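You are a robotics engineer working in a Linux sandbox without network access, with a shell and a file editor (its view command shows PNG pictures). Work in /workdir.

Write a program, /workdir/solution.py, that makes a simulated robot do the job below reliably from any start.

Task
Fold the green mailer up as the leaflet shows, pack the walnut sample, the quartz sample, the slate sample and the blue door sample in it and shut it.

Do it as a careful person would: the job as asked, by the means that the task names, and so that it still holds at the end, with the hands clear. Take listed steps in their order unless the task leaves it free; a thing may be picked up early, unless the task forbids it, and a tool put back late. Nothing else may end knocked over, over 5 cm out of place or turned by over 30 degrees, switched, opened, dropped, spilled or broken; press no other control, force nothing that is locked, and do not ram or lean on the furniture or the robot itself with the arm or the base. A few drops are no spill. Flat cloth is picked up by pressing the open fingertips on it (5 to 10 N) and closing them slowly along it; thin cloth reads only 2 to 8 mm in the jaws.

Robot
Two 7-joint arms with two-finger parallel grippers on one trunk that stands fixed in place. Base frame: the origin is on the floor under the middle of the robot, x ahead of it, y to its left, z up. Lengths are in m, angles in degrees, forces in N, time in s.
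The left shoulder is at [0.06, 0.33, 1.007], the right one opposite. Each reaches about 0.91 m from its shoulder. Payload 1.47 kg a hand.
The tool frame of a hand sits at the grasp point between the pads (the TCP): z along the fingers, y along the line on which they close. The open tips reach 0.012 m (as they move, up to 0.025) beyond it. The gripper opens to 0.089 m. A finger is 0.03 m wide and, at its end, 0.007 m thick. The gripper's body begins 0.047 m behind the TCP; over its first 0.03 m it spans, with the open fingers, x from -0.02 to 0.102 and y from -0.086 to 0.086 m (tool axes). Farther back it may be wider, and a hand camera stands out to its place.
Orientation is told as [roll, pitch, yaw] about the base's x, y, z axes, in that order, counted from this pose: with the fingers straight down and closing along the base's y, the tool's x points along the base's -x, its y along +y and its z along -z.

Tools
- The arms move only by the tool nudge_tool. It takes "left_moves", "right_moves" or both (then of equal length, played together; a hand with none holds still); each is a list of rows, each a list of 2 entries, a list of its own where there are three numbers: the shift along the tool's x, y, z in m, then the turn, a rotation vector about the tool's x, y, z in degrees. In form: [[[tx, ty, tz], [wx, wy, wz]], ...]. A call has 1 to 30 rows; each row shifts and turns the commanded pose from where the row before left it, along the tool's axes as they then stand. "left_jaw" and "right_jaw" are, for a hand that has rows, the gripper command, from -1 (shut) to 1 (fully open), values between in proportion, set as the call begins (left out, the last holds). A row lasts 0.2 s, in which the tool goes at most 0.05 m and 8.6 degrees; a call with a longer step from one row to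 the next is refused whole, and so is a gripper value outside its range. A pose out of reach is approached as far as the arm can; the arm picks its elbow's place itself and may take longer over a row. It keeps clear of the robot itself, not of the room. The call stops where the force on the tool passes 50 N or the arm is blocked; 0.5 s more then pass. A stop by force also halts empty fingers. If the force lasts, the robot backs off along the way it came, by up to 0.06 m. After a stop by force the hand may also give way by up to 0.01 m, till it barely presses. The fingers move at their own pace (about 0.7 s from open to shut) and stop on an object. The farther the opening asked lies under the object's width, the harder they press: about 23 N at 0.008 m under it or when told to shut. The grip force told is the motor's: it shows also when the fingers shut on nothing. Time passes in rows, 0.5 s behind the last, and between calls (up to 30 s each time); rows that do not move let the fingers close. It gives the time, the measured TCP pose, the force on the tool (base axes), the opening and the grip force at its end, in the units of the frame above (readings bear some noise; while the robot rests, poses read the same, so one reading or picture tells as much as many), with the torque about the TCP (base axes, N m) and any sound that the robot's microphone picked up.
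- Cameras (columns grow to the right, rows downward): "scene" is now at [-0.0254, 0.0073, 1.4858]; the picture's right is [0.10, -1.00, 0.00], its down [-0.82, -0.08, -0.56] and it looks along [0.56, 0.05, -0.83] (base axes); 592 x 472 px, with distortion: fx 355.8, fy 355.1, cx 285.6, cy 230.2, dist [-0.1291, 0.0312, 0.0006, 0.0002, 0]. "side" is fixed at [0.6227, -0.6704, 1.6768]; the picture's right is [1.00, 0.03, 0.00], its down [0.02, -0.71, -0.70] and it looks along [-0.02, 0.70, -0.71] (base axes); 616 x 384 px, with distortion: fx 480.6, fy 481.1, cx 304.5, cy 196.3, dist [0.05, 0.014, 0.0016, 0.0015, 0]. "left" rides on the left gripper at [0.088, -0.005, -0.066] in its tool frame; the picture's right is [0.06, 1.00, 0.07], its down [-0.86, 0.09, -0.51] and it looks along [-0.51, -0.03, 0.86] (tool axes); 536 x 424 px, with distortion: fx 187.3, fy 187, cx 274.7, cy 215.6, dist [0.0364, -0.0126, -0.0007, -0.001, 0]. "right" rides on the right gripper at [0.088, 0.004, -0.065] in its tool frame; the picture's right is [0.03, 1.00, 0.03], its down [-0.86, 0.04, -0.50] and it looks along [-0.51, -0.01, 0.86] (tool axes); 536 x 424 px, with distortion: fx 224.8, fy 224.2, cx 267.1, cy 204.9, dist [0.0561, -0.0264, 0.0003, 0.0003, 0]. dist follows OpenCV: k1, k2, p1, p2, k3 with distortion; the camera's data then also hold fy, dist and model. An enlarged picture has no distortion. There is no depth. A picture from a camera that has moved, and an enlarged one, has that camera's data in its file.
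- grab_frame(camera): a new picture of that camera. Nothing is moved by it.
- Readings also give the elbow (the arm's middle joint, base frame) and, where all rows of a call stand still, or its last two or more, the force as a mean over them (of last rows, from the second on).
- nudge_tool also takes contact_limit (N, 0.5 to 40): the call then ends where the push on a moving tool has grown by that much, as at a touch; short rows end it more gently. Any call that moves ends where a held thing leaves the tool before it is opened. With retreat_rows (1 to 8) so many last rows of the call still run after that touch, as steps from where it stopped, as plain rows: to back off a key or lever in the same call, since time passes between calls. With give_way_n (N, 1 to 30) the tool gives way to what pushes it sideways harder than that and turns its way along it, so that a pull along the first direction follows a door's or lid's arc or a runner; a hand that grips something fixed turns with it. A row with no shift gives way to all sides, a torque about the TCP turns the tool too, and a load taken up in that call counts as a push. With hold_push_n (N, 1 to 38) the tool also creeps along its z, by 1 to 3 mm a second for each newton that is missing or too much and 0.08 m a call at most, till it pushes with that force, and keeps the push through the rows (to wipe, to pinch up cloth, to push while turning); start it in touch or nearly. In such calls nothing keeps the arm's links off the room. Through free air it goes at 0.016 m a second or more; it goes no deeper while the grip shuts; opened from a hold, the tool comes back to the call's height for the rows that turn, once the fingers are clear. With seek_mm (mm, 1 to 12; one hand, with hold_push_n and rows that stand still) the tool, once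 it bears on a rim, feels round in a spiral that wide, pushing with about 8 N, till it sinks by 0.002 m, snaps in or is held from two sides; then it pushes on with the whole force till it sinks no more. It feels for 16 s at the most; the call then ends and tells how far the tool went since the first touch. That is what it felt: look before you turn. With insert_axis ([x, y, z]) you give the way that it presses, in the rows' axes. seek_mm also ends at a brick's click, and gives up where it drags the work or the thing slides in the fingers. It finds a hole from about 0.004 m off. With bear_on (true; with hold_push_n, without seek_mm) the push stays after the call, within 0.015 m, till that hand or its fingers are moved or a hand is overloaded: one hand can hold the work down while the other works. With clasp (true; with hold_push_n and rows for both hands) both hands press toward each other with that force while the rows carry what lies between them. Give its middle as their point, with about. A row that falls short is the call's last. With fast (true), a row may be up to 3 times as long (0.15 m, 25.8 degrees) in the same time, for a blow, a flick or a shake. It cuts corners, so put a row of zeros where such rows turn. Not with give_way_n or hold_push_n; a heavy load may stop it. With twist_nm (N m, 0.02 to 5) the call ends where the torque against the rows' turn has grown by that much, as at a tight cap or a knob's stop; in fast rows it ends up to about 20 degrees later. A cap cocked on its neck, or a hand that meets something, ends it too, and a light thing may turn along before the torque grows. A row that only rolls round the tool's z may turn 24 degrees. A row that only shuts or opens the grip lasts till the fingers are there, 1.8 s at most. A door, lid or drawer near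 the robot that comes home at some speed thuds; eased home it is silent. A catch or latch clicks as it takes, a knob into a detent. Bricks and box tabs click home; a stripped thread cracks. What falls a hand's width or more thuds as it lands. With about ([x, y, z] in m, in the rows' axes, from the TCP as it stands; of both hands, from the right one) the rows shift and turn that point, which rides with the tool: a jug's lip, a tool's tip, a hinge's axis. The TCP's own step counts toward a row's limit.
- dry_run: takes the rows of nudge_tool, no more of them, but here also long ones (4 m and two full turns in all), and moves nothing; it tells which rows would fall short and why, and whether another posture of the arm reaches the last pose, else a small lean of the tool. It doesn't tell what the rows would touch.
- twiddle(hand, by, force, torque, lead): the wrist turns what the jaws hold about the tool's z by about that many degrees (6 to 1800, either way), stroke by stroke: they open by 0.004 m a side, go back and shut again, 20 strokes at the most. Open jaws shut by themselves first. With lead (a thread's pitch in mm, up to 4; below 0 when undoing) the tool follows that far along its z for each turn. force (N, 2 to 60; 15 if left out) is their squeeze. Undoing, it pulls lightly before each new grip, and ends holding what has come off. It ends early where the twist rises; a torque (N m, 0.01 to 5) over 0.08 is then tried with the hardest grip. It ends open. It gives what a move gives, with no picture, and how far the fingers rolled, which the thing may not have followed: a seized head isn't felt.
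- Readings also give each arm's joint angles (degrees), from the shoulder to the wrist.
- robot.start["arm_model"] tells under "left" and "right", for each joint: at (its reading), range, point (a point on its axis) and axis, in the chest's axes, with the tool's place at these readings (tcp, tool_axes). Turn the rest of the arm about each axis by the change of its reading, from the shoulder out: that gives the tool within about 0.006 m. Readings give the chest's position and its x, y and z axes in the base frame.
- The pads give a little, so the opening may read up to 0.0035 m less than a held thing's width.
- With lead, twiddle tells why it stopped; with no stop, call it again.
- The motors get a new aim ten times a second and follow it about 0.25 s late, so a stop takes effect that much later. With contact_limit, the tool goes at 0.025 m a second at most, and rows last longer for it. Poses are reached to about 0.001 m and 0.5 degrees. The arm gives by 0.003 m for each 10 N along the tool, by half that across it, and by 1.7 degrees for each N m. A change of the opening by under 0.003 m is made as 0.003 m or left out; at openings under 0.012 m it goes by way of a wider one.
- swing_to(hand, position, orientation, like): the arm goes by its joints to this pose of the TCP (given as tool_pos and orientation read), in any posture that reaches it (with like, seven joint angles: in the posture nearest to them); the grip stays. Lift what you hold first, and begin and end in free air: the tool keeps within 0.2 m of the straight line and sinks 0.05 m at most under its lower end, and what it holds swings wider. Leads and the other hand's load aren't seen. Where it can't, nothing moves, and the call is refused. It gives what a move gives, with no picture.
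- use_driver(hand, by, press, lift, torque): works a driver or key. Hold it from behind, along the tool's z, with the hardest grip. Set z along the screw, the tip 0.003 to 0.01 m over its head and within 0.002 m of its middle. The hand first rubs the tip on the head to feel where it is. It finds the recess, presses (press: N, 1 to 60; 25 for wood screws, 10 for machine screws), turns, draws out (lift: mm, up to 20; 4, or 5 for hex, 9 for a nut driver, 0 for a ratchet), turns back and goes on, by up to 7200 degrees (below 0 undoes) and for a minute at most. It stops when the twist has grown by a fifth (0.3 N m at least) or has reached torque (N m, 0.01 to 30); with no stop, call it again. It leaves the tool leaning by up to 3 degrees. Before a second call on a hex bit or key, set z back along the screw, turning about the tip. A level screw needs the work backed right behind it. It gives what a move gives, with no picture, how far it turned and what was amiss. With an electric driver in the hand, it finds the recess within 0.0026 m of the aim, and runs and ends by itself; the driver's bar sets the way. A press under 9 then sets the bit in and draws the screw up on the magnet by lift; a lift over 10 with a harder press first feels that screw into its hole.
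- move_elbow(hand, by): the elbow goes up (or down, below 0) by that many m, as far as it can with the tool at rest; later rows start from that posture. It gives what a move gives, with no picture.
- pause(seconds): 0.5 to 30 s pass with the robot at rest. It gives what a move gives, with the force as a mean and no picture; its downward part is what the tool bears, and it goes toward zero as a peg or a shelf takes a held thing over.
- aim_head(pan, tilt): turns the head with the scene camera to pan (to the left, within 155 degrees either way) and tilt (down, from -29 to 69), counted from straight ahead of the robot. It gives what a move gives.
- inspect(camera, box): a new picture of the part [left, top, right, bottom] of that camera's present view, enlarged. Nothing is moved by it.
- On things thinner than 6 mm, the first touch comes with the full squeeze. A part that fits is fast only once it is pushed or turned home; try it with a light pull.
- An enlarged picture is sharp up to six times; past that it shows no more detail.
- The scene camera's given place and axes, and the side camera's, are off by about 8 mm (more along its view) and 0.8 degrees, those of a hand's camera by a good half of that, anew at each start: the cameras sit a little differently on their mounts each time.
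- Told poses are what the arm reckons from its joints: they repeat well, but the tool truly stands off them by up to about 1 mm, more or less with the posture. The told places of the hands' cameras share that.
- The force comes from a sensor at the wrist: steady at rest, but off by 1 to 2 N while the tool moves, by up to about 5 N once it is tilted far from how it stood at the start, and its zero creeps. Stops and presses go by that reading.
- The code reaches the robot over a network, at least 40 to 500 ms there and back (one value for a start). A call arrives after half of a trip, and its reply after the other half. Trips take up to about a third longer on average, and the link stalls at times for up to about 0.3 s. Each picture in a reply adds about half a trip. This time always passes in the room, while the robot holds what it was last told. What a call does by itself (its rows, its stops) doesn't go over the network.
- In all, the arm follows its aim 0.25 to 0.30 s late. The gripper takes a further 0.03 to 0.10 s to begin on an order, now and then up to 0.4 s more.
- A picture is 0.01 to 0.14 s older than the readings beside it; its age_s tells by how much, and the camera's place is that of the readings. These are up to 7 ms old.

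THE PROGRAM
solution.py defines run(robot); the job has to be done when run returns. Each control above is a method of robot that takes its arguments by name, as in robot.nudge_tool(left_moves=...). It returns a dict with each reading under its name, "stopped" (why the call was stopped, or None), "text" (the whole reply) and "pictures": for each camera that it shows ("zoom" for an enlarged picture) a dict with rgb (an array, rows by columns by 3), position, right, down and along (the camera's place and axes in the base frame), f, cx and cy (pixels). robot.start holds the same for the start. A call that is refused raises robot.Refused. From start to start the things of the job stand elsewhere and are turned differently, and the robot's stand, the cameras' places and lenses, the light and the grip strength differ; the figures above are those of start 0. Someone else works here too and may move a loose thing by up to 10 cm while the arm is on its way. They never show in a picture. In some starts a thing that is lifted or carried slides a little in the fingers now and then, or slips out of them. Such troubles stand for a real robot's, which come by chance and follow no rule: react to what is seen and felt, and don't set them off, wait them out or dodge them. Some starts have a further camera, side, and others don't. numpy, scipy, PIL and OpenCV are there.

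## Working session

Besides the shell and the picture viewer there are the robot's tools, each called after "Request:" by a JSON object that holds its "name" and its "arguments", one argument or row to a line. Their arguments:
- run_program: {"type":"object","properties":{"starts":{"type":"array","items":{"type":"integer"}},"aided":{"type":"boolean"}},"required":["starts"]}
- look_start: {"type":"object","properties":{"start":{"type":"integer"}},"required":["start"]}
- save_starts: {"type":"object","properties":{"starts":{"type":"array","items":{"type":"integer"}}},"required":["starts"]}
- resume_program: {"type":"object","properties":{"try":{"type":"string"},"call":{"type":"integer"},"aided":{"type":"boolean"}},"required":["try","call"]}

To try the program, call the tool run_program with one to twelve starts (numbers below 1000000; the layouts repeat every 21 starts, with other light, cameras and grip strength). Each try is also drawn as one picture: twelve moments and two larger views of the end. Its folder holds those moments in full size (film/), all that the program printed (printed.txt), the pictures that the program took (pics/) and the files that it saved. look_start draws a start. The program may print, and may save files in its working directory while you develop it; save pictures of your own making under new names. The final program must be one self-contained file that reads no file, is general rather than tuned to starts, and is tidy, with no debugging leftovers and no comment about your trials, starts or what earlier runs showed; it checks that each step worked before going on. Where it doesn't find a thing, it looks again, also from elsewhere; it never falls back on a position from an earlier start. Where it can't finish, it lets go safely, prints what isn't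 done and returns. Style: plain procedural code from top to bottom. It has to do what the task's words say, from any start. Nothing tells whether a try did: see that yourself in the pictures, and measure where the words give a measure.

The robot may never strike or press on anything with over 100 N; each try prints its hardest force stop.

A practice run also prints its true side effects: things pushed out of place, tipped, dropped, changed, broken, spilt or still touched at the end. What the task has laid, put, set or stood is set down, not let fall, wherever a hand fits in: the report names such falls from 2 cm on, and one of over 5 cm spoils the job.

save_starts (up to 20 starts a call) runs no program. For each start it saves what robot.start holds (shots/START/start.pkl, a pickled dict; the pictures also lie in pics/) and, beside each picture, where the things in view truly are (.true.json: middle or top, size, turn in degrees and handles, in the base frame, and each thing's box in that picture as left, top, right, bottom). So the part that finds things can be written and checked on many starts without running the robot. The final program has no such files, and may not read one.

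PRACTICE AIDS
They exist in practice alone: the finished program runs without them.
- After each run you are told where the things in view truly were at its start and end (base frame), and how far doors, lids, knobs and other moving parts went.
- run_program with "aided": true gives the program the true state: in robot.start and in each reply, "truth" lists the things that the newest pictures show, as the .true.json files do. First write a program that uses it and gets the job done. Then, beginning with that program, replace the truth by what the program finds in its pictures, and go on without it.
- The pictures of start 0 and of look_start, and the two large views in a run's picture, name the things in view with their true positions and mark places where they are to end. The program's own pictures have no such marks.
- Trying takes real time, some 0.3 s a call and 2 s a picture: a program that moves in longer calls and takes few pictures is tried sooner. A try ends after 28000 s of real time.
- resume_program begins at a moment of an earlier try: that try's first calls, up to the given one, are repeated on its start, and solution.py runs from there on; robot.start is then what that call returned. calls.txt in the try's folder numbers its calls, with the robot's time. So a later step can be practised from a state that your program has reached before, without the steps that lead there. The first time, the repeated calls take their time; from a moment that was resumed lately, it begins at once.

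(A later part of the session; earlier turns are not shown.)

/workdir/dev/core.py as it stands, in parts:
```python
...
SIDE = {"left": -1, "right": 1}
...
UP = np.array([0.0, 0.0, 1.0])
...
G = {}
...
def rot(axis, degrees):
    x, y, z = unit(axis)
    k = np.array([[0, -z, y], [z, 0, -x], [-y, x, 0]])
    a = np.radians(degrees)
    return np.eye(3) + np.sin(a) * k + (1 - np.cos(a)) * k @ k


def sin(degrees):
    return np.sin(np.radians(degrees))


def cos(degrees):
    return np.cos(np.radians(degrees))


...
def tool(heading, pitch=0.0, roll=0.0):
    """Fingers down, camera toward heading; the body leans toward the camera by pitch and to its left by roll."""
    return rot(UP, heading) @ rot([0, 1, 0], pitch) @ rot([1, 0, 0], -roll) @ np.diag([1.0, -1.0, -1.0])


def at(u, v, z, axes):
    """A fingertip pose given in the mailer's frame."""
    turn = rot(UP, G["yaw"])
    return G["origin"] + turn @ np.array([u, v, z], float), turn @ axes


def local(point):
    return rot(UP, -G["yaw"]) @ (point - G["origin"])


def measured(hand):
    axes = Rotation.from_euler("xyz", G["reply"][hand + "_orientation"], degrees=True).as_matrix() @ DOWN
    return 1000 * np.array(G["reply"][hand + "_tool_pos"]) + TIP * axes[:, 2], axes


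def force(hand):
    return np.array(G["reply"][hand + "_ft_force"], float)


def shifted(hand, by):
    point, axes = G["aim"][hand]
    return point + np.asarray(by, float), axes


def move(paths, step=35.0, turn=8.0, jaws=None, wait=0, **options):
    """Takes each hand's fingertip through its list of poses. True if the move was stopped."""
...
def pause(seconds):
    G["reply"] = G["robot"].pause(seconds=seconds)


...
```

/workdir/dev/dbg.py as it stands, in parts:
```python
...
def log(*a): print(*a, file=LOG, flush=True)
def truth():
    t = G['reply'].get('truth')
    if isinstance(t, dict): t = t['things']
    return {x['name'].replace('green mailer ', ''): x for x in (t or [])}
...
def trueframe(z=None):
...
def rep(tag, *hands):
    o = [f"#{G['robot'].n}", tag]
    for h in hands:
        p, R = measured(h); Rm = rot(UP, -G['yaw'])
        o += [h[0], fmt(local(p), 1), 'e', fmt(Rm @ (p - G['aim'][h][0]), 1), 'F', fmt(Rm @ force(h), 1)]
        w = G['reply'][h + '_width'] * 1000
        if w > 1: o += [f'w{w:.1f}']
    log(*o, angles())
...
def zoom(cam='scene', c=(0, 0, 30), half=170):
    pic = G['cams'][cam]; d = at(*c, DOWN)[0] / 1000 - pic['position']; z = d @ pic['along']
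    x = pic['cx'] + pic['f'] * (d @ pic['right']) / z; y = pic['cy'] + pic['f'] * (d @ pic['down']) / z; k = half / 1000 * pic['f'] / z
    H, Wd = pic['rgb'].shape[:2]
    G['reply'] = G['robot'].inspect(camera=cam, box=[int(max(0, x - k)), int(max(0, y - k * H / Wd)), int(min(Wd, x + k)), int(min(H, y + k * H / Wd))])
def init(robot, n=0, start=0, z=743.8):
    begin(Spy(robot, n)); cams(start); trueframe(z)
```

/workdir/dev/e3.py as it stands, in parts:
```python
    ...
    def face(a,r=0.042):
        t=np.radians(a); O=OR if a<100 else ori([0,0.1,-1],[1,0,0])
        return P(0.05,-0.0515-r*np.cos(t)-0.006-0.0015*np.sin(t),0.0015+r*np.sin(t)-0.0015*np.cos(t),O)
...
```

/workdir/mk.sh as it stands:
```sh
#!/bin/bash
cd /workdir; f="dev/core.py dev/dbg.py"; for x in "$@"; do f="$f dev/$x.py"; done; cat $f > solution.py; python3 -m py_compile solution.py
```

```bash
cd /workdir
cat > dev/model.py <<'EOF'


def mirrored(points):
    return points + [(-u, v) for u, v in points[::-1]]


CARD = 3.0
# Panel: parent, a point of its crease, the way it folds, and its outline on the flat blank.
PANELS = {
    "base": (None, None, None, mirrored([(98.3, -51.4), (98.3, 51.4)])),
    "front": ("base", (0, -51.4), (-1, 0), mirrored([(4, -98), (9, -102), (11, -108.5), (95, -108.5), (95, -51.4)])),
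    "back": ("base", (0, 51.4), (1, 0), mirrored([(95, 51.4), (95, 109.5)])),
    "lid": ("back", (0, 109.5), (1, 0), mirrored([(87, 109.5), (87, 209.2)])),
    "tuck": ("lid", (0, 209.2), (1, 0), mirrored([(81, 209.2), (81, 238.5), (78, 249.5), (70, 257.5), (59, 260.5)])),
}
for name, s in SIDE.items():
    for part, parent, u, outline in (
            (" outer", "base", 98.3, [(98.3, -53), (156.1, -53), (156.1, 53), (98.3, 53)]),
            (" top", name + " outer", 156.1, [(156.1, -49.3), (163.1, -49.3), (163.1, 49.3), (156.1, 49.3)]),
            (" inner", name + " top", 163.1, [(163.1, -49.3), (219.4, -46), (219.4, 46), (163.1, 49.3)]),
            (" front ear", "front", 95, [(95, -107.5), (116, -106), (140, -92), (140, -59), (136, -55), (95, -55)]),
            (" back ear", "back", 95, [(95, 55), (136, 55), (140, 59), (140, 92), (116, 106), (95, 107.5)]),
            (" wing", "lid", 87, [(87, 112.5), (95, 114), (105, 121), (115, 129), (125, 140), (136, 155), (136, 185), (87, 202)])):
        PANELS[name + part] = parent, (s * u, 0), (0, -s), [(s * a, b) for a, b in outline[::s]]


def panel_pose(name, folds):
    """Rotation and shift that take a panel from the flat blank to where the given folds put it."""
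    parent, point, axis, _ = PANELS[name]
    if parent is None:
        return np.eye(3), np.zeros(3)
    outer, shift = panel_pose(parent, folds)
    turn, point = rot([*axis, 0], folds.get(name, 0)), np.array([*point, CARD / 2])
    return outer @ turn, shift + outer @ (point - turn @ point)


def within(outline, points):
    inside = np.zeros(points.shape[:-1], bool)
    x, y = points[..., 0], points[..., 1]
    for (a, b), (c, d) in zip(outline, outline[1:] + outline[:1]):
        if b != d:
            inside ^= ((b > y) != (d > y)) & (x < a + (y - b) * (c - a) / (d - b))
    return inside


FINGERS = np.array([(x, s * np.interp(d, [0, 2, 7, 8, 40, 49, 56], [4.8, 6.4, 6.8, 13, 13, 21.5, 33]), -d)
                    for d in range(57) for x in (-15, -7, 0, 7, 15) for s in (-1, 0, 1)])


def against(name, folds, u, v, axes, gap=0.0, inner=False):
    """The pose at which the shut fingers, their tip level with (u, v) of the blank, touch a panel's outer or inner face."""
    turn, shift = panel_pose(name, folds)
    points = FINGERS @ (turn.T @ axes).T + [u, v, 0]
    depths = points[within(PANELS[name][3], points), 2]
    depth = CARD + gap - depths.min() if inner else -gap - depths.max()
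    return at(*(turn @ [u, v, depth] + shift), axes)


def lowest(axes):
    """How far the shut fingers reach below their tip's middle."""
    return -(FINGERS @ axes[2]).min()


def hold(hand, u, v, axes, push=15.0, height=CARD):
    z = height + lowest(axes)
    move({hand: at(u, v, z + 6, axes)}, wait=2)
    zero = force(hand)
    if not move({hand: at(u, v, z - 6, axes)}, step=3, contact_limit=3):
        return False
    move({hand: shifted(hand, [0, 0, -push / 3])}, wait=1)
    for _ in range(2):
        felt = force(hand) - zero
        move({hand: shifted(hand, [felt[0] / 1.6, felt[1] / 1.6, (felt[2] - push) / 1.7])}, wait=1)
    move({hand: G["aim"][hand]}, hold_push_n=push, bear_on=True, insert_axis=(-G["aim"][hand][1][2]).tolist())
    return True


def let_go(hand, rise=25.0):
    move({hand: shifted(hand, [0, 0, rise])}, step=12, wait=1)
    G["aim"][hand] = measured(hand)
EOF
cat > dev/x2.py <<'EOF'
def run(robot):
    init(robot,17)
    H=tool(180,30); O=tool(0,15,-42)
    move({'left':[at(-149,-71,70,tool(90)),at(15,20,60,H)],'right':[at(149,71,70,tool(90)),at(60,-140,60,O)]})
    hold('left',15,20,H); rep('hold','left')
    def F(a,gap=0,r=44): return against('front',{'front':a},30,-51.4-r,tool(0,15,np.interp(a,[60,130],[-42,-10])),gap)
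    p=local(F(0)[0]); log(p)
    move({'right':[at(30,p[1]-35,30,O),at(30,p[1]-25,p[2],O)]}); move({'right':F(0,2)},step=10); rep('under','right')
    for A in ((0,10,20,30),(45,60,75,90),(105,120,135),(142,148)):
        move({'right':[F(a) for a in A]},step=10,wait=1); rep('F%d'%A[-1],'right','left')
    for i in range(2):
        move({'right':shifted('right',[0,0,-3])},wait=1); rep('down','right')
    pause(4)
    move({'right':[F(a) for a in (135,110,90,70)]+[at(60,-110,90,tool(0,15,-20))]},step=15); rep('rel','right')
    let_go('left'); trueframe()
    H=tool(0,30); O=tool(180)
    move({'left':[at(-20,20,90,tool(180,30)),at(-45,272,60,O)],'right':[at(60,-60,110,H),at(-20,5,90,H)]})
    hold('right',-20,5,H); rep('hold','right','left'); trueframe(); log(G['reply']['left_joint angles'])
    move({'left':at(-45,272,5,O)}); move({'left':at(-45,272,-5,O)},step=3,contact_limit=3); rep('table','left')
    move({'left':shifted('left',[0,0,0.3])},wait=2); f0=force('left')
    move({'left':shifted('left',rot(UP,G['yaw'])@[0,-15,0])},step=2,contact_limit=3); rep('edge','left')
    p=local(G['aim']['left'][0]); r=209-3.0; off=p-[0,51.4+209,1.5]
    for a in (0,3,7,12,18,25,33,42):
        move({'left':at(*(off+[0,51.4+r*cos(a),1.5+r*sin(a)]),O)},step=8,wait=1); rep('B%d r%.1f'%(a,r),'left')
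        f=rot(UP,-G['yaw'])@(force('left')-f0); r+=np.clip((f[1]*cos(a)+f[2]*sin(a)-6)/3,-1.5,1.5)-(0.5 if a<15 else 0)
    zoom('side',(0,80,50),250)
    move({'left':[shifted('left',rot(UP,G['yaw'])@[0,25,0]),at(-45,280,90,O)]},step=15,wait=1); rep('rel','left')
EOF
./mk.sh model x2
```

```text
(no output)
```

Request:
{"name": "resume_program", "arguments": {
  "try": "018_start0",
  "call": 17,
  "aided": true
}}

```text
start 0: the program ran to its end; ended at 111 s after 39 calls; force stops 0; side effects: sample mailer is still touched; picture: runs/019_start0/film.png
truly, at the start (base frame, m): green mailer middle [0.51, 0.157, 0.746], turned -84.0 degrees; walnut sample middle [0.625, 0.413, 0.752], turned -129.0 degrees; green mailer inside top [0.514, 0.157, 0.747], turned -84.0 degrees; quartz sample middle [0.732, -0.159, 0.752], turned -62.0 degrees; slate sample middle [0.794, -0.055, 0.752], turned 124.0 degrees; blue door sample middle [0.599, 0.499, 0.752], turned 50.0 degrees; green mailer left inner wall middle [0.491, 0.347, 0.746], turned to 0.0 degrees (shut 90.0, open 0.0); green mailer left wall top middle [0.494, 0.316, 0.746], turned to -0.0 degrees (shut 90.0, open 0.0); green mailer left outer wall middle [0.497, 0.284, 0.746], turned to -0.0 degrees (shut 90.0, open 0.0); green mailer left back ear middle [0.577, 0.281, 0.746], turned to 0.0 degrees (shut 90.0, open 0.0); green mailer left front ear middle [0.42, 0.266, 0.746], turned to -0.0 degrees (shut 90.0, open 0.0); green mailer left lid wing middle [0.658, 0.28, 0.746], turned to 0.0 degrees (shut 90.0, open 0.0); green mailer back wall middle [0.59, 0.165, 0.746], turned to -0.0 degrees (shut 90.0, open 0.0); green mailer front wall middle [0.43, 0.149, 0.746],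 turned to -0.0 degrees (shut 90.0, open 0.0); green mailer lid middle [0.669, 0.173, 0.746], turned to -0.0 degrees (shut 90.0, open 0.0)
truly, at the end (base frame, m): green mailer middle [0.524, 0.006, 0.746], turned -82.0 degrees; walnut sample middle [0.625, 0.413, 0.752], turned -129.0 degrees; green mailer inside top [0.528, 0.006, 0.747], turned -82.0 degrees; quartz sample middle [0.619, -0.4, 0.752], turned 0.0 degrees; slate sample middle [0.54, -0.429, 0.752], turned 90.0 degrees; blue door sample middle [0.599, 0.499, 0.752], turned 50.0 degrees; green mailer front wall middle [0.47, -0.002, 0.774], turned to 84.0 degrees (shut 90.0, open 0.0); green mailer back wall middle [0.604, 0.017, 0.746], turned to 0.0 degrees (shut 90.0, open 0.0); green mailer right front ear middle [0.484, -0.118, 0.773], turned to -6.5 degrees (shut 90.0, open 0.0); green mailer right outer wall middle [0.542, -0.121, 0.746], turned to 0.1 degrees (shut 90.0, open 0.0); green mailer left front ear middle [0.451, 0.114, 0.773], turned to -6.5 degrees (shut 90.0, open 0.0); green mailer left outer wall middle [0.506, 0.132, 0.746], turned to 0.1 degrees (shut 90.0, open 0.0); green mailer right back ear middle [0.619, -0.1, 0.746], turned to 0.0 degrees (shut 90.0, open 0.0); green mailer left back ear middle [0.586, 0.133, 0.746], turned to 0.0 degrees (shut 90.0, open 0.0); green mailer tuck flap middle [0.756, 0.038, 0.746], turned to 0.0 degrees (shut 90.0, open 0.0); green mailer lid middle [0.682, 0.028, 0.746], turned to -0.0 degrees (shut 90.0, open 0.0)
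truly, parts that move: green mailer left inner wall turns from 90 (shut) to 0 (open) degrees: 0 at the start, 0 to 0 on the way, 0 at the end; green mailer left wall top turns from 90 (shut) to 0 (open) degrees: -0 at the start, -0 to -0 on the way, 0 at the end; green mailer left outer wall turns from 90 (shut) to 0 (open) degrees: -0 at the start, -0 to 0.9 on the way, 0.1 at the end; green mailer left back ear turns from 90 (shut) to 0 (open) degrees: 0 at the start, 0 to 0 on the way, 0 at the end; green mailer left front ear turns from 90 (shut) to 0 (open) degrees: -0 at the start, -18.9 to -0 on the way, -6.5 at the end; green mailer left lid wing turns from 90 (shut) to 0 (open) degrees: 0 at the start, 0 to 0 on the way, 0 at the end; green mailer back wall turns from 90 (shut) to 0 (open) degrees: -0 at the start, -0 to 4.8 on the way, 0 at the end; green mailer front wall turns from 90 (shut) to 0 (open) degrees: -0 at the start, -0 to 143.2 on the way, 84 at the end
```

```bash
cd /workdir && ./lg
```

```text
#24 hold l 14.8,20.6,10.0 e 2.9,3.7,9.4 F -0.0,0.7,13.8 |0,1,-0
[ 30.  -95.4 -65.4]
#26 under r 29.9,-98.1,-65.9 e -0.1,-2.7,1.5 F 1.5,-7.1,1.7 |0,2,1
#27 F30 r 29.4,-100.3,4.5 e -0.6,-0.0,-0.3 F 0.0,-2.0,-4.1 l 14.2,22.1,12.7 e 2.2,5.2,12.0 F -0.9,0.1,15.7 B=5 F=15 |1,3,1 tilt 5
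#28 F90 r 29.1,-62.0,44.5 e -0.9,-1.4,-1.0 F 0.6,-4.3,-2.5 l 14.2,22.5,11.8 e 2.2,5.6,11.2 F 1.4,2.9,12.4 B=3 F=81 |1,3,1 tilt 3
#29 F135 r 29.6,-25.1,40.2 e -0.4,0.1,2.6 F 0.3,-3.6,0.7 l 14.3,22.4,9.8 e 2.3,5.5,9.2 F -1.6,0.1,16.1 F=128 |1,3,1
#30 F148 r 29.5,-18.8,34.4 e -0.5,-1.2,4.0 F 0.9,-6.1,5.1 l 14.2,22.4,9.8 e 2.2,5.5,9.1 F -1.1,0.8,15.3 F=138 Lfe=-6 Rfe=-6 |1,3,1
#31 down r 29.3,-17.7,33.0 e -0.7,-0.1,5.6 F 1.4,-4.7,7.3 F=141 Lfe=-12 Rfe=-12 |1,3,1
#32 down r 29.2,-16.5,31.6 e -0.8,1.1,7.2 F 1.6,-3.8,9.8 F=142 Lfe=-16 Rfe=-16 |1,3,1
#34 rel r 58.5,-109.1,90.2 e -1.5,0.9,0.2 F 0.3,-0.2,-0.2 F=84 Lfe=-6 Rfe=-6 |1,3,1
   [36 nudge_tool] left hand out of reach, approached as far as the arm can: row 11 (row 11: the arm is stretched; short by 0.011 m and 1.0 degrees)
#42 hold r -11.1,-2.8,10.1 e -1.8,1.2,8.8 F -0.5,-0.3,14.2 l -40.8,230.1,64.0 e 4.2,-41.9,4.0 F 0.2,-0.2,0.0 F=84 Lfe=-6 Rfe=-6 |-0,0,-0
[19.0, 70.7, -2.0, 28.7, 6.6, 78.6, 115.3]
#44 table l -35.4,229.8,4.1 e 0.0,0.0,0.0 F 0.3,-0.0,0.3 F=84 Lfe=-6 Rfe=-6 |-0,0,-0
#46 edge l -35.5,214.8,4.7 e -0.0,0.1,0.3 F -0.4,-0.1,0.3 F=84 Lfe=-6 Rfe=-6 |-0,0,-0
#47 B0 r206.0 l -35.3,211.9,4.3 e 0.1,0.1,-0.1 F -0.0,-0.2,0.4 F=84 Lfe=-6 Rfe=-6 |-0,0,-0
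#48 B3 r204.0 l -35.2,209.7,15.3 e 0.2,0.2,0.2 F 0.1,-0.1,0.5 F=84 Lfe=-6 Rfe=-6 |-0,0,-0
#49 B7 r202.0 l -35.6,206.5,29.0 e -0.2,0.2,-0.0 F 0.2,-0.1,0.1 F=84 Lfe=-6 Rfe=-6 |-0,0,-0
#50 B12 r200.0 l -35.3,201.5,46.1 e 0.1,0.1,0.1 F 0.1,-0.2,0.2 F=84 Lfe=-6 Rfe=-6 |-0,0,-0
#51 B18 r198.0 l -35.3,194.0,65.3 e 0.1,-0.1,-0.3 F -0.1,-0.2,0.3 F=84 Lfe=-6 Rfe=-6 |-0,0,-0
#52 B25 r196.5 l -35.4,184.1,87.2 e 0.0,0.3,-0.2 F 0.5,-0.4,0.2 F=84 Lfe=-6 Rfe=-6 |-0,0,-0
#53 B33 r195.0 l -35.3,169.2,110.8 e 0.1,-0.1,0.2 F 0.1,0.1,0.2 F=84 Lfe=-6 Rfe=-6 |-0,0,-0
#54 B42 r193.5 l -35.7,149.5,133.5 e -0.3,-0.1,-0.4 F 0.2,-0.3,0.2 F=84 Lfe=-6 Rfe=-6 |-0,0,-0
   [56 nudge_tool] left hand out of reach, approached as far as the arm can: row 5 (row 5: the arm is stretched; short by 0.007 m and 0.0 degrees)
#56 rel l -39.2,208.4,120.6 e 5.8,-71.6,30.6 F -0.2,-0.3,0.2 F=84 Lfe=-6 Rfe=-6 |-0,0,-0
```

```bash
cd /workdir
cat > dev/x3.py <<'EOF'
def run(robot):
    init(robot,17); Z=G['origin'][2]
    def cage(z): return {'left':at(-150,-72,z,tool(90)),'right':at(150,72,z,tool(90))}
    move(cage(8)); move(cage(-2.5),step=4,wait=1); rep('cage','left','right')
    G['yaw']=-90; G['origin']=np.array([450+45,30,Z])
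    move(cage(-2.5),step=12,wait=1); rep('cage','left','right')
    move(cage(70)); trueframe()
    H=tool(180,30); O=tool(0,15,-50)
    move({'left':[at(15,16,60,H)],'right':[at(60,-140,60,O)]})
    hold('left',15,16,H,22); rep('hold','left'); trueframe()
    def F(a,gap=0): return against('front',{'front':a},30,-51.4-np.interp(a,[0,60],[54,44]),tool(0,15,np.interp(a,[45,130],[-50,-10])),gap)
    p=local(F(0)[0]); log(p)
    move({'right':[at(30,p[1]-35,30,O),at(30,p[1]-25,p[2],O)]}); move({'right':F(0,2)},step=10); rep('under','right')
    for A in ((0,10,20,30),(45,60,75,90),(105,120,135),(142,150)):
        move({'right':[F(a) for a in A]},step=10,wait=1); rep('F%d'%A[-1],'right','left')
    for i in range(2):
        move({'right':shifted('right',[0,0,-4])},wait=1); rep('down','right')
    pause(4)
    move({'right':[F(a) for a in (135,110,90,70)]+[at(60,-110,90,tool(0,15,-20))]},step=15); rep('rel','right')
    let_go('left'); trueframe()
    H=tool(0,30); O=tool(180,20,4)
    move({'left':[at(-20,20,90,tool(180,30)),at(-45,272,60,O)],'right':[at(60,-60,110,H),at(-20,15,90,H)]})
    hold('right',-20,15,H); rep('hold','right','left'); trueframe(); log(G['reply']['left_joint angles'])
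    z=lowest(O)
    move({'left':at(-35,272,z+5,O)}); move({'left':at(-35,272,z-5,O)},step=3,contact_limit=3); rep('table','left')
    move({'left':shifted('left',[0,0,0.1])},wait=2); f0=force('left')
    move({'left':shifted('left',rot(UP,G['yaw'])@[0,-15,0])},step=2,contact_limit=3); rep('edge','left')
    p=local(G['aim']['left'][0]); r=209-3.0; off=p-[0,51.4+209,1.5]
    for a in (0,3,7,12,18,25,33,42):
        move({'left':at(*(off+[0,51.4+r*cos(a),1.5+r*sin(a)]),O)},step=8,wait=1); rep('B%d r%.1f'%(a,r),'left')
        f=rot(UP,-G['yaw'])@(force('left')-f0); r+=np.clip((f[1]*cos(a)+f[2]*sin(a)-6)/3,-1.5,1.5)-(0.5 if a<15 else 0)
    zoom('side',(0,80,50),250)
    move({'left':[shifted('left',rot(UP,G['yaw'])@[0,25,0]),at(-45,272,110,O)]},step=15,wait=1); rep('rel','left')
EOF
./mk.sh model x3
```

```text
(no output)
```

Request:
{"name": "resume_program", "arguments": {
  "try": "018_start0",
  "call": 17,
  "aided": true
}}

```text
start 0: the program ran to its end; ended at 117 s after 43 calls; force stops 0; side effects: sample mailer is still touched; picture: runs/020_start0/film.png
truly, at the start (base frame, m): green mailer middle [0.51, 0.157, 0.746], turned -84.0 degrees; walnut sample middle [0.625, 0.413, 0.752], turned -129.0 degrees; green mailer inside top [0.514, 0.157, 0.747], turned -84.0 degrees; quartz sample middle [0.732, -0.159, 0.752], turned -62.0 degrees; slate sample middle [0.794, -0.055, 0.752], turned 124.0 degrees; blue door sample middle [0.599, 0.499, 0.752], turned 50.0 degrees; green mailer left inner wall middle [0.491, 0.347, 0.746], turned to 0.0 degrees (shut 90.0, open 0.0); green mailer left wall top middle [0.494, 0.316, 0.746], turned to -0.0 degrees (shut 90.0, open 0.0); green mailer left outer wall middle [0.497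, 0.284, 0.746], turned to -0.0 degrees (shut 90.0, open 0.0); green mailer left back ear middle [0.577, 0.281, 0.746], turned to 0.0 degrees (shut 90.0, open 0.0); green mailer left front ear middle [0.42, 0.266, 0.746], turned to -0.0 degrees (shut 90.0, open 0.0); green mailer left lid wing middle [0.658, 0.28, 0.746], turned to 0.0 degrees (shut 90.0, open 0.0); green mailer back wall middle [0.59, 0.165, 0.746], turned to -0.0 degrees (shut 90.0, open 0.0); green mailer front wall middle [0.43, 0.149, 0.746], turned to -0.0 degrees (shut 90.0, open 0.0); green mailer lid middle [0.669, 0.173, 0.746], turned to -0.0 degrees (shut 90.0, open 0.0)
truly, at the end (base frame, m): green mailer middle [0.497, 0.033, 0.746], turned -91.0 degrees; walnut sample middle [0.625, 0.413, 0.752], turned -129.0 degrees; green mailer inside top [0.501, 0.033, 0.747], turned -91.0 degrees; quartz sample middle [0.619, -0.4, 0.752], turned 0.0 degrees; slate sample middle [0.54, -0.429, 0.752], turned 90.0 degrees; blue door sample middle [0.599, 0.499, 0.752], turned 50.0 degrees; green mailer front wall middle [0.444, 0.034, 0.774], turned to 86.8 degrees (shut 90.0, open 0.0); green mailer back wall middle [0.577, 0.031, 0.746], turned to -0.0 degrees (shut 90.0, open 0.0); green mailer left outer wall middle [0.499, 0.16, 0.746], turned to 0.0 degrees (shut 90.0, open 0.0); green mailer left back ear middle [0.578, 0.149, 0.746], turned to 0.0 degrees (shut 90.0, open 0.0); green mailer left front ear middle [0.441, 0.151, 0.773], turned to -14.5 degrees (shut 90.0, open 0.0); green mailer tuck flap middle [0.731, 0.028, 0.758], turned to 0.4 degrees (shut 90.0, open 0.0); green mailer right outer wall middle [0.494, -0.094, 0.746], turned to 0.0 degrees (shut 90.0, open 0.0);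 green mailer right back ear middle [0.573, -0.086, 0.746], turned to 0.0 degrees (shut 90.0, open 0.0); green mailer right front ear middle [0.436, -0.082, 0.773], turned to -14.5 degrees (shut 90.0, open 0.0); green mailer lid middle [0.656, 0.03, 0.75], turned to 5.6 degrees (shut 90.0, open 0.0)
truly, parts that move: green mailer left inner wall turns from 90 (shut) to 0 (open) degrees: 0 at the start, 0 to 0 on the way, 0 at the end; green mailer left wall top turns from 90 (shut) to 0 (open) degrees: -0 at the start, -0 to -0 on the way, 0 at the end; green mailer left outer wall turns from 90 (shut) to 0 (open) degrees: -0 at the start, -0 to -0 on the way, 0 at the end; green mailer left back ear turns from 90 (shut) to 0 (open) degrees: 0 at the start, 0 to 0 on the way, 0 at the end; green mailer left front ear turns from 90 (shut) to 0 (open) degrees: -0 at the start, -32.8 to -0 on the way, -14.5 at the end; green mailer left lid wing turns from 90 (shut) to 0 (open) degrees: 0 at the start, 0 to 0 on the way, 0 at the end; green mailer back wall turns from 90 (shut) to 0 (open) degrees: -0 at the start, -0 to 13.5 on the way, -0 at the end; green mailer front wall turns from 90 (shut) to 0 (open) degrees: -0 at the start, -0 to 148.1 on the way, 86.8 at the end
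```

```bash
cd /workdir && ./lg
```

```text
#19 cage l -150.0,-71.0,-0.1 e -0.0,1.0,2.4 F -1.8,-1.1,5.0 r 149.8,72.0,0.0 e -0.2,-0.0,2.5 F 1.1,-2.5,5.5 |0,0,-0
#20 cage l -149.7,-71.2,0.1 e 0.3,0.8,2.6 F 3.1,-0.0,5.1 r 149.9,73.8,-0.1 e -0.1,1.8,2.4 F 1.4,2.9,5.1 |0,7,-1
#28 hold l 14.5,17.1,10.0 e 3.6,5.0,13.3 F 1.0,-0.6,21.8 |1,1,-0
[  30.  -105.4  -22.2]
#30 under r 28.8,-105.6,-24.0 e -1.2,-0.2,0.2 F 0.0,-0.5,0.1 |0,-0,-0
#31 F30 r 29.7,-103.8,9.6 e -0.3,-0.6,-0.2 F 0.4,-2.3,-4.5 l 13.8,16.1,10.0 e 3.6,5.0,13.3 F 1.1,-0.8,21.8 F=28 |0,-0,-0
#32 F90 r 28.8,-61.3,48.5 e -1.2,-0.8,3.0 F 0.6,-3.3,1.7 l 13.8,16.1,10.0 e 3.6,5.0,13.3 F 1.0,-0.7,21.5 F=86 |0,-0,-0
#33 F135 r 29.3,-27.2,39.4 e -0.7,-2.0,1.8 F 0.8,-4.3,0.0 l 13.8,16.1,10.0 e 3.6,5.0,13.3 F 1.3,-0.1,21.3 F=131 |0,-0,-0
#34 F150 r 29.0,-20.8,33.6 e -1.0,-4.3,4.4 F 1.7,-8.6,5.2 l 13.8,16.3,10.0 e 3.6,5.1,13.3 F 1.2,0.0,21.2 F=141 Lfe=-12 Rfe=-12 |0,-0,-0
#35 down r 29.2,-19.1,31.5 e -0.8,-2.6,6.3 F 2.3,-7.1,8.6 F=144 Lfe=-20 Rfe=-20 |0,-0,-0
#36 down r 29.1,-17.7,29.1 e -0.9,-1.2,7.9 F 2.2,-5.9,11.2 F=147 Lfe=-28 Rfe=-28 |0,-0,-0
#38 rel r 59.1,-110.8,90.9 e -0.9,-0.8,0.9 F 0.0,-0.9,-0.4 F=87 Lfe=-15 Rfe=-15 |0,1,-0
#46 hold r -21.6,14.8,10.0 e -2.0,1.3,9.3 F 0.2,-0.7,14.3 l -46.2,271.4,61.2 e -1.2,-0.6,1.2 F 0.3,-0.3,0.2 F=87 Lfe=-15 Rfe=-15 |0,0,-0
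[12.9, 64.7, 3.5, 43.7, 17.1, 63.8, 97.1]
#48 table l -36.5,271.9,5.2 e 0.0,0.0,0.0 F 0.0,-0.4,-0.2 F=87 Lfe=-15 |0,0,-0
#50 edge l -36.9,267.8,5.2 e 0.0,0.0,0.0 F -0.1,-1.2,3.0 F=87 Lfe=-15 |0,0,-0
#51 B0 r206.0 l -36.7,267.3,5.4 e 0.1,2.5,0.1 F 0.7,3.7,2.3 F=87 Lfe=-15 |0,0,-0
#52 B3 r204.8 l -37.8,266.1,14.1 e -1.0,2.8,-1.9 F -0.2,5.3,0.2 B=1 F=87 Lfe=-15 lid=2 |0,-1,1
#53 B7 r204.0 l -38.0,264.5,28.4 e -1.2,3.1,-1.7 F 0.6,4.9,0.0 B=3 F=87 Lfe=-15 lid=4 tuck flap=1 |0,-1,1
#54 B12 r203.1 l -38.3,261.0,46.6 e -1.5,3.5,-0.8 F 0.4,5.7,0.4 B=6 F=87 Lfe=-15 lid=7 tuck flap=3 |0,-1,1
#55 B18 r202.4 l -38.1,254.5,66.3 e -1.3,3.2,-1.4 F 0.1,6.0,0.7 B=9 F=87 Lfe=-15 lid=10 tuck flap=4 |0,-1,1
#56 B25 r202.2 l -38.0,245.4,89.8 e -1.1,3.3,-0.9 F -0.2,4.7,1.0 B=13 F=87 Lfe=-15 lid=14 tuck flap=5 |0,-1,1
#57 B33 r201.6 l -37.9,230.4,113.0 e -1.1,2.6,-2.0 F -1.0,4.1,1.1 B=14 F=87 Lfe=-15 lid=23 tuck flap=6 |0,-1,1
#58 B42 r200.6 l -36.6,208.3,137.5 e 0.3,0.4,-1.9 F -0.0,0.1,0.2 F=87 Lfe=-15 lid=6 Rfe=-15 |0,-1,1
#60 rel l -44.4,272.1,108.3 e 0.6,0.1,-1.7 F -0.2,-0.1,0.1 F=87 Lfe=-14 lid=6 Rfe=-14 |0,-1,1
```

```bash
cd /workdir
cat > dev/x4.py <<'EOF'
def run(robot):
    init(robot,46); Z=G['origin'][2]
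    O=tool(180,20,4)
    z=lowest(O)
    move({'left':at(-35,180,z+8,O)},wait=2); rep('zero','left'); move({'left':at(-35,180,z-5,O)},step=3,contact_limit=3)
    move({'left':shifted('left',[0,0,-3])},wait=2); rep('press','left')
    for i in range(5):
        move({'left':shifted('left',[-2,0,0])},wait=2); rep('slide on card','left')
    move({'left':[shifted('left',[0,0,20]),at(-35,272,z+20,O),at(-35,272,z+5,O)]}); move({'left':at(-35,272,z-5,O)},step=3,contact_limit=3); rep('table','left')
    move({'left':shifted('left',[0,0,0.4])},wait=2); f0=force('left')
    move({'left':shifted('left',rot(UP,G['yaw'])@[0,-15,0])},step=2,contact_limit=2.5); rep('edge','left')
    p=local(G['aim']['left'][0]); r=209-2.3; off=p-[0,51.4+209,1.5]
    for a in (0,3,7,12,18,24,30,36,43,50,58,66):
        move({'left':at(*(off+[0,51.4+r*cos(a),1.5+r*sin(a)]),O)},step=8,wait=2); rep('B%d r%.1f'%(a,r),'left')
        f=rot(UP,-G['yaw'])@(force('left')-f0); r+=np.clip((f[1]*cos(a)+f[2]*sin(a)-3)/1.6,-1.5,1.5)-(0.4 if a<25 else 0)
    zoom('side',(0,80,50),250)
    move({'left':[shifted('left',rot(UP,G['yaw'])@[0,25,20]),at(-45,240,230,O)]},step=15,wait=1); rep('rel','left')
    let_go('right'); H=G['aim']['right'][1]; z=lowest(H)
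    move({'right':at(0,15,z+8,H)},wait=2); rep('zero','right'); move({'right':at(0,15,z-5,H)},step=3,contact_limit=3)
    move({'right':shifted('right',[0,0,-4])},wait=2); rep('press','right')
    for i in range(7):
        move({'right':shifted('right',[3,0,0])},wait=2); rep('drag','right')
EOF
./mk.sh model x4
```

```text
(no output)
```

Request:
{"name": "resume_program", "arguments": {
  "try": "020_start0",
  "call": 46,
  "aided": true
}}

```text
start 0: the program ran to its end; ended at 156 s after 37 calls; force stops 0; side effects: sample mailer is still touched; sample mailer back is still touched; picture: runs/021_start0/film.png
truly, at the start (base frame, m): green mailer middle [0.51, 0.157, 0.746], turned -84.0 degrees; walnut sample middle [0.625, 0.413, 0.752], turned -129.0 degrees; green mailer inside top [0.514, 0.157, 0.747], turned -84.0 degrees; quartz sample middle [0.732, -0.159, 0.752], turned -62.0 degrees; slate sample middle [0.794, -0.055, 0.752], turned 124.0 degrees; blue door sample middle [0.599, 0.499, 0.752], turned 50.0 degrees; green mailer left inner wall middle [0.491, 0.347, 0.746], turned to 0.0 degrees (shut 90.0, open 0.0); green mailer left wall top middle [0.494, 0.316, 0.746], turned to -0.0 degrees (shut 90.0, open 0.0); green mailer left outer wall middle [0.497, 0.284, 0.746], turned to -0.0 degrees (shut 90.0, open 0.0); green mailer left back ear middle [0.577, 0.281, 0.746], turned to 0.0 degrees (shut 90.0, open 0.0); green mailer left front ear middle [0.42, 0.266, 0.746], turned to -0.0 degrees (shut 90.0, open 0.0); green mailer left lid wing middle [0.658, 0.28, 0.746], turned to 0.0 degrees (shut 90.0, open 0.0); green mailer back wall middle [0.59, 0.165, 0.746], turned to -0.0 degrees (shut 90.0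, open 0.0); green mailer front wall middle [0.43, 0.149, 0.746], turned to -0.0 degrees (shut 90.0, open 0.0); green mailer lid middle [0.669, 0.173, 0.746], turned to -0.0 degrees (shut 90.0, open 0.0)
truly, at the end (base frame, m): green mailer middle [0.491, 0.083, 0.746], turned -131.0 degrees; walnut sample middle [0.625, 0.413, 0.752], turned -129.0 degrees; green mailer inside top [0.494, 0.081, 0.747], turned -131.0 degrees; slate sample middle [0.54, -0.429, 0.752], turned 90.0 degrees; blue door sample middle [0.599, 0.499, 0.752], turned 50.0 degrees; green mailer back wall middle [0.552, 0.031, 0.746], turned to 0.0 degrees (shut 90.0, open 0.0); green mailer right back ear middle [0.474, -0.057, 0.746], turned to 0.2 degrees (shut 90.0, open 0.0); green mailer lid middle [0.612, -0.021, 0.746], turned to -0.0 degrees (shut 90.0, open 0.0); green mailer front wall middle [0.447, 0.122, 0.773], turned to 75.7 degrees (shut 90.0, open 0.0); green mailer right outer wall middle [0.408, -0.013, 0.746], turned to 0.0 degrees (shut 90.0, open 0.0); green mailer left back ear middle [0.628, 0.12, 0.746], turned to 0.0 degrees (shut 90.0, open 0.0); green mailer right lid wing middle [0.541, -0.103, 0.746], turned to 0.2 degrees (shut 90.0, open 0.0); green mailer right front ear middle [0.366, 0.037, 0.771], turned to -14.7 degrees (shut 90.0, open 0.0); green mailer right wall top middle [0.386, -0.038, 0.746], turned to 0.0 degrees (shut 90.0, open 0.0); green mailer left outer wall middle [0.574, 0.18, 0.746], turned to 0.0 degrees (shut 90.0, open 0.0); green mailer left lid wing middle [0.683, 0.061, 0.746], turned to 0.0 degrees (shut 90.0, open 0.0)
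truly, parts that move: green mailer left inner wall turns from 90 (shut) to 0 (open) degrees: 0 at the start, 0 to 0 on the way, 0 at the end; green mailer left wall top turns from 90 (shut) to 0 (open) degrees: -0 at the start, -0 to -0 on the way, 0 at the end; green mailer left outer wall turns from 90 (shut) to 0 (open) degrees: -0 at the start, -0 to -0 on the way, 0 at the end; green mailer left back ear turns from 90 (shut) to 0 (open) degrees: 0 at the start, 0 to 0 on the way, 0 at the end; green mailer left front ear turns from 90 (shut) to 0 (open) degrees: -0 at the start, -32.8 to -0 on the way, -14.5 at the end; green mailer left lid wing turns from 90 (shut) to 0 (open) degrees: 0 at the start, 0 to 0 on the way, 0 at the end; green mailer back wall turns from 90 (shut) to 0 (open) degrees: -0 at the start, -0.5 to 10.4 on the way, 0 at the end; green mailer front wall turns from 90 (shut) to 0 (open) degrees: -0 at the start, -0 to 148.1 on the way, 75.7 at the end
```

```bash
cd /workdir && ./lg
```

```text
#47 zero l -35.4,180.4,12.3 e -0.4,0.4,-1.2 F -0.2,-0.1,0.2 F=87 Lfe=-15 |0,0,-0
#49 press l -35.2,180.2,7.9 e -0.1,0.5,2.6 F -1.2,-1.5,4.0 F=87 Lfe=-15 |0,0,-0
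#50 slide on card l -35.2,180.3,8.0 e -0.1,2.6,2.7 F -0.1,1.2,2.8 F=87 Lfe=-15 |0,0,-0
#51 slide on card l -35.3,178.7,8.1 e -0.3,3.0,2.8 F -0.1,1.5,3.0 F=87 Lfe=-15 |0,0,-0
#52 slide on card l -35.4,176.4,8.0 e -0.4,2.7,2.7 F -0.5,2.0,3.5 F=87 Lfe=-15 |0,0,-0
#53 slide on card l -35.4,174.5,7.9 e -0.5,2.8,2.6 F -0.2,1.9,3.5 F=87 Lfe=-15 |0,0,-0
#54 slide on card l -35.3,172.4,8.1 e -0.4,2.7,2.8 F -0.1,1.3,3.1 F=87 Lfe=-15 |0,0,-0
#56 table l -35.1,272.6,5.2 e 0.0,0.0,0.0 F 0.0,-0.4,0.7 F=87 Lfe=-15 |0,0,-0
#58 edge l -34.6,267.5,5.5 e 0.0,0.0,0.0 F 0.3,1.5,0.3 F=87 Lfe=-15 |0,0,-0
#59 B0 r206.7 l -34.7,267.1,6.8 e -0.1,1.9,1.3 F 0.3,3.8,0.3 F=87 Lfe=-15 |0,0,-0
#60 B3 r206.9 l -34.9,266.7,17.8 e -0.3,1.5,1.5 F 0.7,4.3,0.1 B=2 F=87 Lfe=-14 lid=2 |0,0,-0
#61 B7 r207.5 l -34.8,265.3,31.0 e -0.1,0.8,0.2 F 0.3,2.8,-0.3 B=4 F=87 Lfe=-14 lid=4 |0,0,-0
#62 B12 r207.0 l -34.9,261.8,49.1 e -0.2,0.8,0.6 F 0.1,3.3,0.1 B=7 F=87 Lfe=-14 lid=6 tuck flap=2 |0,0,-0
#63 B18 r206.9 l -34.7,255.5,70.3 e -0.1,0.2,0.9 F 0.4,2.7,-0.3 B=10 F=87 Lfe=-14 lid=10 tuck flap=3 |0,0,-0
#64 B24 r206.2 l -34.7,246.6,89.2 e -0.1,-0.3,-0.2 F 0.3,0.0,-0.2 F=87 Lfe=-14 Rfe=-14 |0,0,-0
#65 B30 r204.3 l -34.8,235.3,108.0 e -0.2,-0.1,0.4 F -0.0,0.1,0.2 F=87 Lfe=-14 Rfe=-14 |0,0,-0
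#66 B36 r202.8 l -34.5,222.0,124.4 e 0.1,-0.6,-0.3 F -0.0,0.1,0.0 F=87 Lfe=-14 Rfe=-14 |0,0,-0
#67 B43 r201.3 l -34.8,205.8,142.6 e -0.2,0.1,-0.2 F -0.1,0.2,0.0 F=87 Lfe=-14 Rfe=-14 |0,0,-0
#68 B50 r199.8 l -35.3,186.9,158.2 e -0.7,-0.1,-0.4 F 0.1,-0.3,0.1 F=87 Lfe=-14 Rfe=-14 |0,0,-0
#69 B58 r198.3 l -34.9,163.8,173.4 e -0.3,0.2,-0.3 F 0.4,0.2,0.2 F=87 Lfe=-14 Rfe=-14 |0,0,-0
#70 B66 r196.8 l -35.4,138.3,184.7 e -0.8,-0.2,-0.6 F -0.1,-0.1,0.2 F=87 Lfe=-14 Rfe=-14 |0,0,-0
#72 rel l -45.3,240.1,229.8 e -0.3,0.1,-0.2 F 0.3,0.1,0.7 F=87 Lfe=-14 Rfe=-14 |0,0,-0
#74 zero r -0.5,14.8,15.0 e -0.5,-0.2,-0.5 F 0.3,0.3,0.0 F=76 Rfe=-15 |-49,-24,-39
#76 press r -0.7,15.1,10.1 e -0.2,0.1,3.7 F 1.1,-1.0,5.8 F=76 Rfe=-15 |-50,-24,-39
#77 drag r -1.7,17.6,10.2 e -1.2,-0.4,3.8 F 0.1,-2.9,6.6 F=76 Rfe=-15 |-50,-22,-39
#78 drag r -1.4,20.2,10.1 e -0.7,-0.8,3.7 F -0.0,-2.8,6.7 F=76 Rfe=-15 |-50,-20,-39
#79 drag r -1.7,23.1,10.0 e -0.9,-0.9,3.7 F -0.4,-2.8,6.5 F=76 Rfe=-15 |-50,-18,-39
#80 drag r -1.3,26.0,9.9 e -0.5,-0.9,3.6 F -0.3,-2.9,6.4 F=76 Rfe=-15 |-49,-15,-39
#81 drag r -1.6,29.8,10.0 e -0.7,-0.2,3.6 F -0.0,-2.3,6.7 F=76 Rfe=-15 |-51,-12,-39
#82 drag r -1.3,32.2,10.2 e -0.4,-0.8,3.8 F 0.2,-2.7,6.3 F=76 Rfe=-15 |-50,-10,-39
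#83 drag r -1.8,35.3,10.1 e -0.7,-0.7,3.8 F -0.5,-2.3,6.0 F=76 Rfe=-15 |-50,-8,-39
```

```bash
cd /workdir
cat > dev/x5.py <<'EOF'
def run(robot):
    init(robot,21); Z=G['origin'][2]
    H=tool(0,30); O=tool(0,-60)
    move({'right':at(25,-92,40,H),'left':at(-150,215,90,O)}); log(G['reply']['left_joint angles'])
    z=lowest(H)+3
    move({'right':at(25,-92,z+3,H),'left':at(-125,230,lowest(O)+4,O)})
    move({'right':at(25,-91,z-13,H)},step=4,wait=2); rep('seesaw','right'); log(truth().get('tuck flap'))
    move({'left':at(-68,230,lowest(O)+4,O)},step=20); zoom('side',(0,80,50),250)
    move({'right':at(25,-92,z+3,H)},step=4,wait=2); rep('rel','right','left'); 
    move({'right':[at(25,-92,z+30,H),at(-15,16,z+30,H)]}); move({'right':at(-15,16,z+6,H)},step=6); rep('down','right','left')
    hold('right',-15,16,H,22); rep('hold','right','left'); trueframe()
    def B(a): return against('tuck',{'back':a-8,'lid':9,'tuck':3},-68,230,O)
    for A in ((15,25),(35,45,55),(65,75,85,95)):
        move({'left':[B(a) for a in A]},step=20,wait=1); rep('B%d'%A[-1],'left')
    zoom('side',(0,80,50),250)
    move({'left':[B(80),B(65),B(50),B(40)]},step=25); move({'left':shifted('left',[0,90,0])}); rep('rel','left')
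    def F(a,gap=0): return against('front',{'front':a},-30,-51.4-np.interp(a,[0,60],[54,44]),tool(180,15,np.interp(a,[45,130],[50,10])),gap)
    p=local(F(0)[0]); O=tool(180,15,50)
    move({'left':[at(-220,60,120,tool(90)),at(-120,-140,60,tool(180,15,20)),at(-30,p[1]-35,30,O),at(-30,p[1]-25,p[2],O)]}); move({'left':F(0,2)},step=10); rep('under','left'); log(G['reply']['left_joint angles'])
    for A in ((0,10,20,30),(45,60,75,90),(105,120,135),(142,150)):
        move({'left':[F(a) for a in A]},step=10,wait=1); rep('F%d'%A[-1],'left')
    move({'left':shifted('left',[0,0,-8])},step=3,wait=1); rep('down','left')
    pause(4)
    move({'left':[F(a) for a in (135,110,90,70)]+[at(-60,-110,90,tool(180,15,20))]},step=15); rep('rel','left')
    let_go('right'); trueframe()
    V=tool(180)
    move({'right':[at(10,0,90,H),at(160,-20,90,H)],'left':[G['aim']['left'],at(-30,-53,90,V)]},jaws={'left':40})
    move({'left':at(-30,-52.5,35,V)}); move({'left':G['aim']['left']},jaws={'left':0}); rep('pinch','left')
    G['origin'][:2]=530,0; G['yaw']=-90
    move({'left':at(-30,-51.4,35,V)},step=15); rep('drag','left')
    move({'left':G['aim']['left']},jaws={'left':40}); move({'left':at(-30,-52.5,90,V)}); rep('free','left'); zoom('side',(0,80,50),250)
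EOF
./mk.sh model x5
```

```text
(no output)
```

Request:
{"name": "resume_program", "arguments": {
  "try": "020_start0",
  "call": 21,
  "aided": true
}}

```text
start 0: the program ran to its end; ended at 123 s after 38 calls; force stops 0; side effects: none; picture: runs/022_start0/film.png
truly, at the start (base frame, m): green mailer middle [0.51, 0.157, 0.746], turned -84.0 degrees; walnut sample middle [0.625, 0.413, 0.752], turned -129.0 degrees; green mailer inside top [0.514, 0.157, 0.747], turned -84.0 degrees; quartz sample middle [0.732, -0.159, 0.752], turned -62.0 degrees; slate sample middle [0.794, -0.055, 0.752], turned 124.0 degrees; blue door sample middle [0.599, 0.499, 0.752], turned 50.0 degrees; green mailer left inner wall middle [0.491, 0.347, 0.746], turned to 0.0 degrees (shut 90.0, open 0.0); green mailer left wall top middle [0.494, 0.316, 0.746], turned to -0.0 degrees (shut 90.0, open 0.0); green mailer left outer wall middle [0.497, 0.284, 0.746], turned to -0.0 degrees (shut 90.0, open 0.0); green mailer left back ear middle [0.577, 0.281, 0.746], turned to 0.0 degrees (shut 90.0, open 0.0); green mailer left front ear middle [0.42, 0.266, 0.746], turned to -0.0 degrees (shut 90.0, open 0.0); green mailer left lid wing middle [0.658, 0.28, 0.746], turned to 0.0 degrees (shut 90.0, open 0.0); green mailer back wall middle [0.59, 0.165, 0.746], turned to -0.0 degrees (shut 90.0, open 0.0); green mailer front wall middle [0.43, 0.149, 0.746], turned to -0.0 degrees (shut 90.0, open 0.0); green mailer lid middle [0.669, 0.173, 0.746], turned to -0.0 degrees (shut 90.0, open 0.0)
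truly, at the end (base frame, m): green mailer middle [0.537, 0.03, 0.769], turned -98.0 degrees; walnut sample middle [0.625, 0.413, 0.752], turned -129.0 degrees; green mailer inside top [0.542, 0.03, 0.769], turned -98.0 degrees; quartz sample middle [0.619, -0.4, 0.752], turned 0.0 degrees; slate sample middle [0.54, -0.429, 0.752], turned 90.0 degrees; blue door sample middle [0.599, 0.499, 0.752], turned 50.0 degrees; green mailer front wall middle [0.505, 0.035, 0.818], turned to 91.3 degrees (shut 90.0, open 0.0); green mailer right front ear middle [0.478, -0.076, 0.822], turned to -31.2 degrees (shut 90.0, open 0.0); green mailer right inner wall middle [0.51, -0.159, 0.769], turned to 0.0 degrees (shut 90.0, open 0.0); green mailer right wall top middle [0.514, -0.128, 0.769], turned to 0.0 degrees (shut 90.0, open 0.0); green mailer right outer wall middle [0.519, -0.096, 0.769], turned to 0.0 degrees (shut 90.0, open 0.0); green mailer left front ear middle [0.511, 0.15, 0.822], turned to -31.2 degrees (shut 90.0, open 0.0); green mailer right back ear middle [0.593, -0.096, 0.746], turned to 0.0 degrees (shut 90.0, open 0.0); green mailer left outer wall middle [0.556, 0.157, 0.769], turned to 0.1 degrees (shut 90.0, open 0.0); green mailer back wall middle [0.612, 0.02, 0.746], turned to 26.5 degrees (shut 90.0, open 0.0); green mailer left wall top middle [0.561, 0.189, 0.769], turned to 0.0 degrees (shut 90.0, open 0.0)
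truly, parts that move: green mailer left inner wall turns from 90 (shut) to 0 (open) degrees: 0 at the start, 0 to 0 on the way, 0 at the end; green mailer left wall top turns from 90 (shut) to 0 (open) degrees: -0 at the start, -0 to -0 on the way, 0 at the end; green mailer left outer wall turns from 90 (shut) to 0 (open) degrees: -0 at the start, -0 to 1.3 on the way, 0.1 at the end; green mailer left back ear turns from 90 (shut) to 0 (open) degrees: 0 at the start, 0 to 0 on the way, 0 at the end; green mailer left front ear turns from 90 (shut) to 0 (open) degrees: -0 at the start, -57.4 to 0.2 on the way, -31.2 at the end; green mailer left lid wing turns from 90 (shut) to 0 (open) degrees: 0 at the start, 0 to 0.5 on the way, 0.5 at the end; green mailer back wall turns from 90 (shut) to 0 (open) degrees: -0 at the start, -0.1 to 67.6 on the way, 26.5 at the end; green mailer front wall turns from 90 (shut) to 0 (open) degrees: -0 at the start, -1.4 to 154.6 on the way, 91.3 at the end
```

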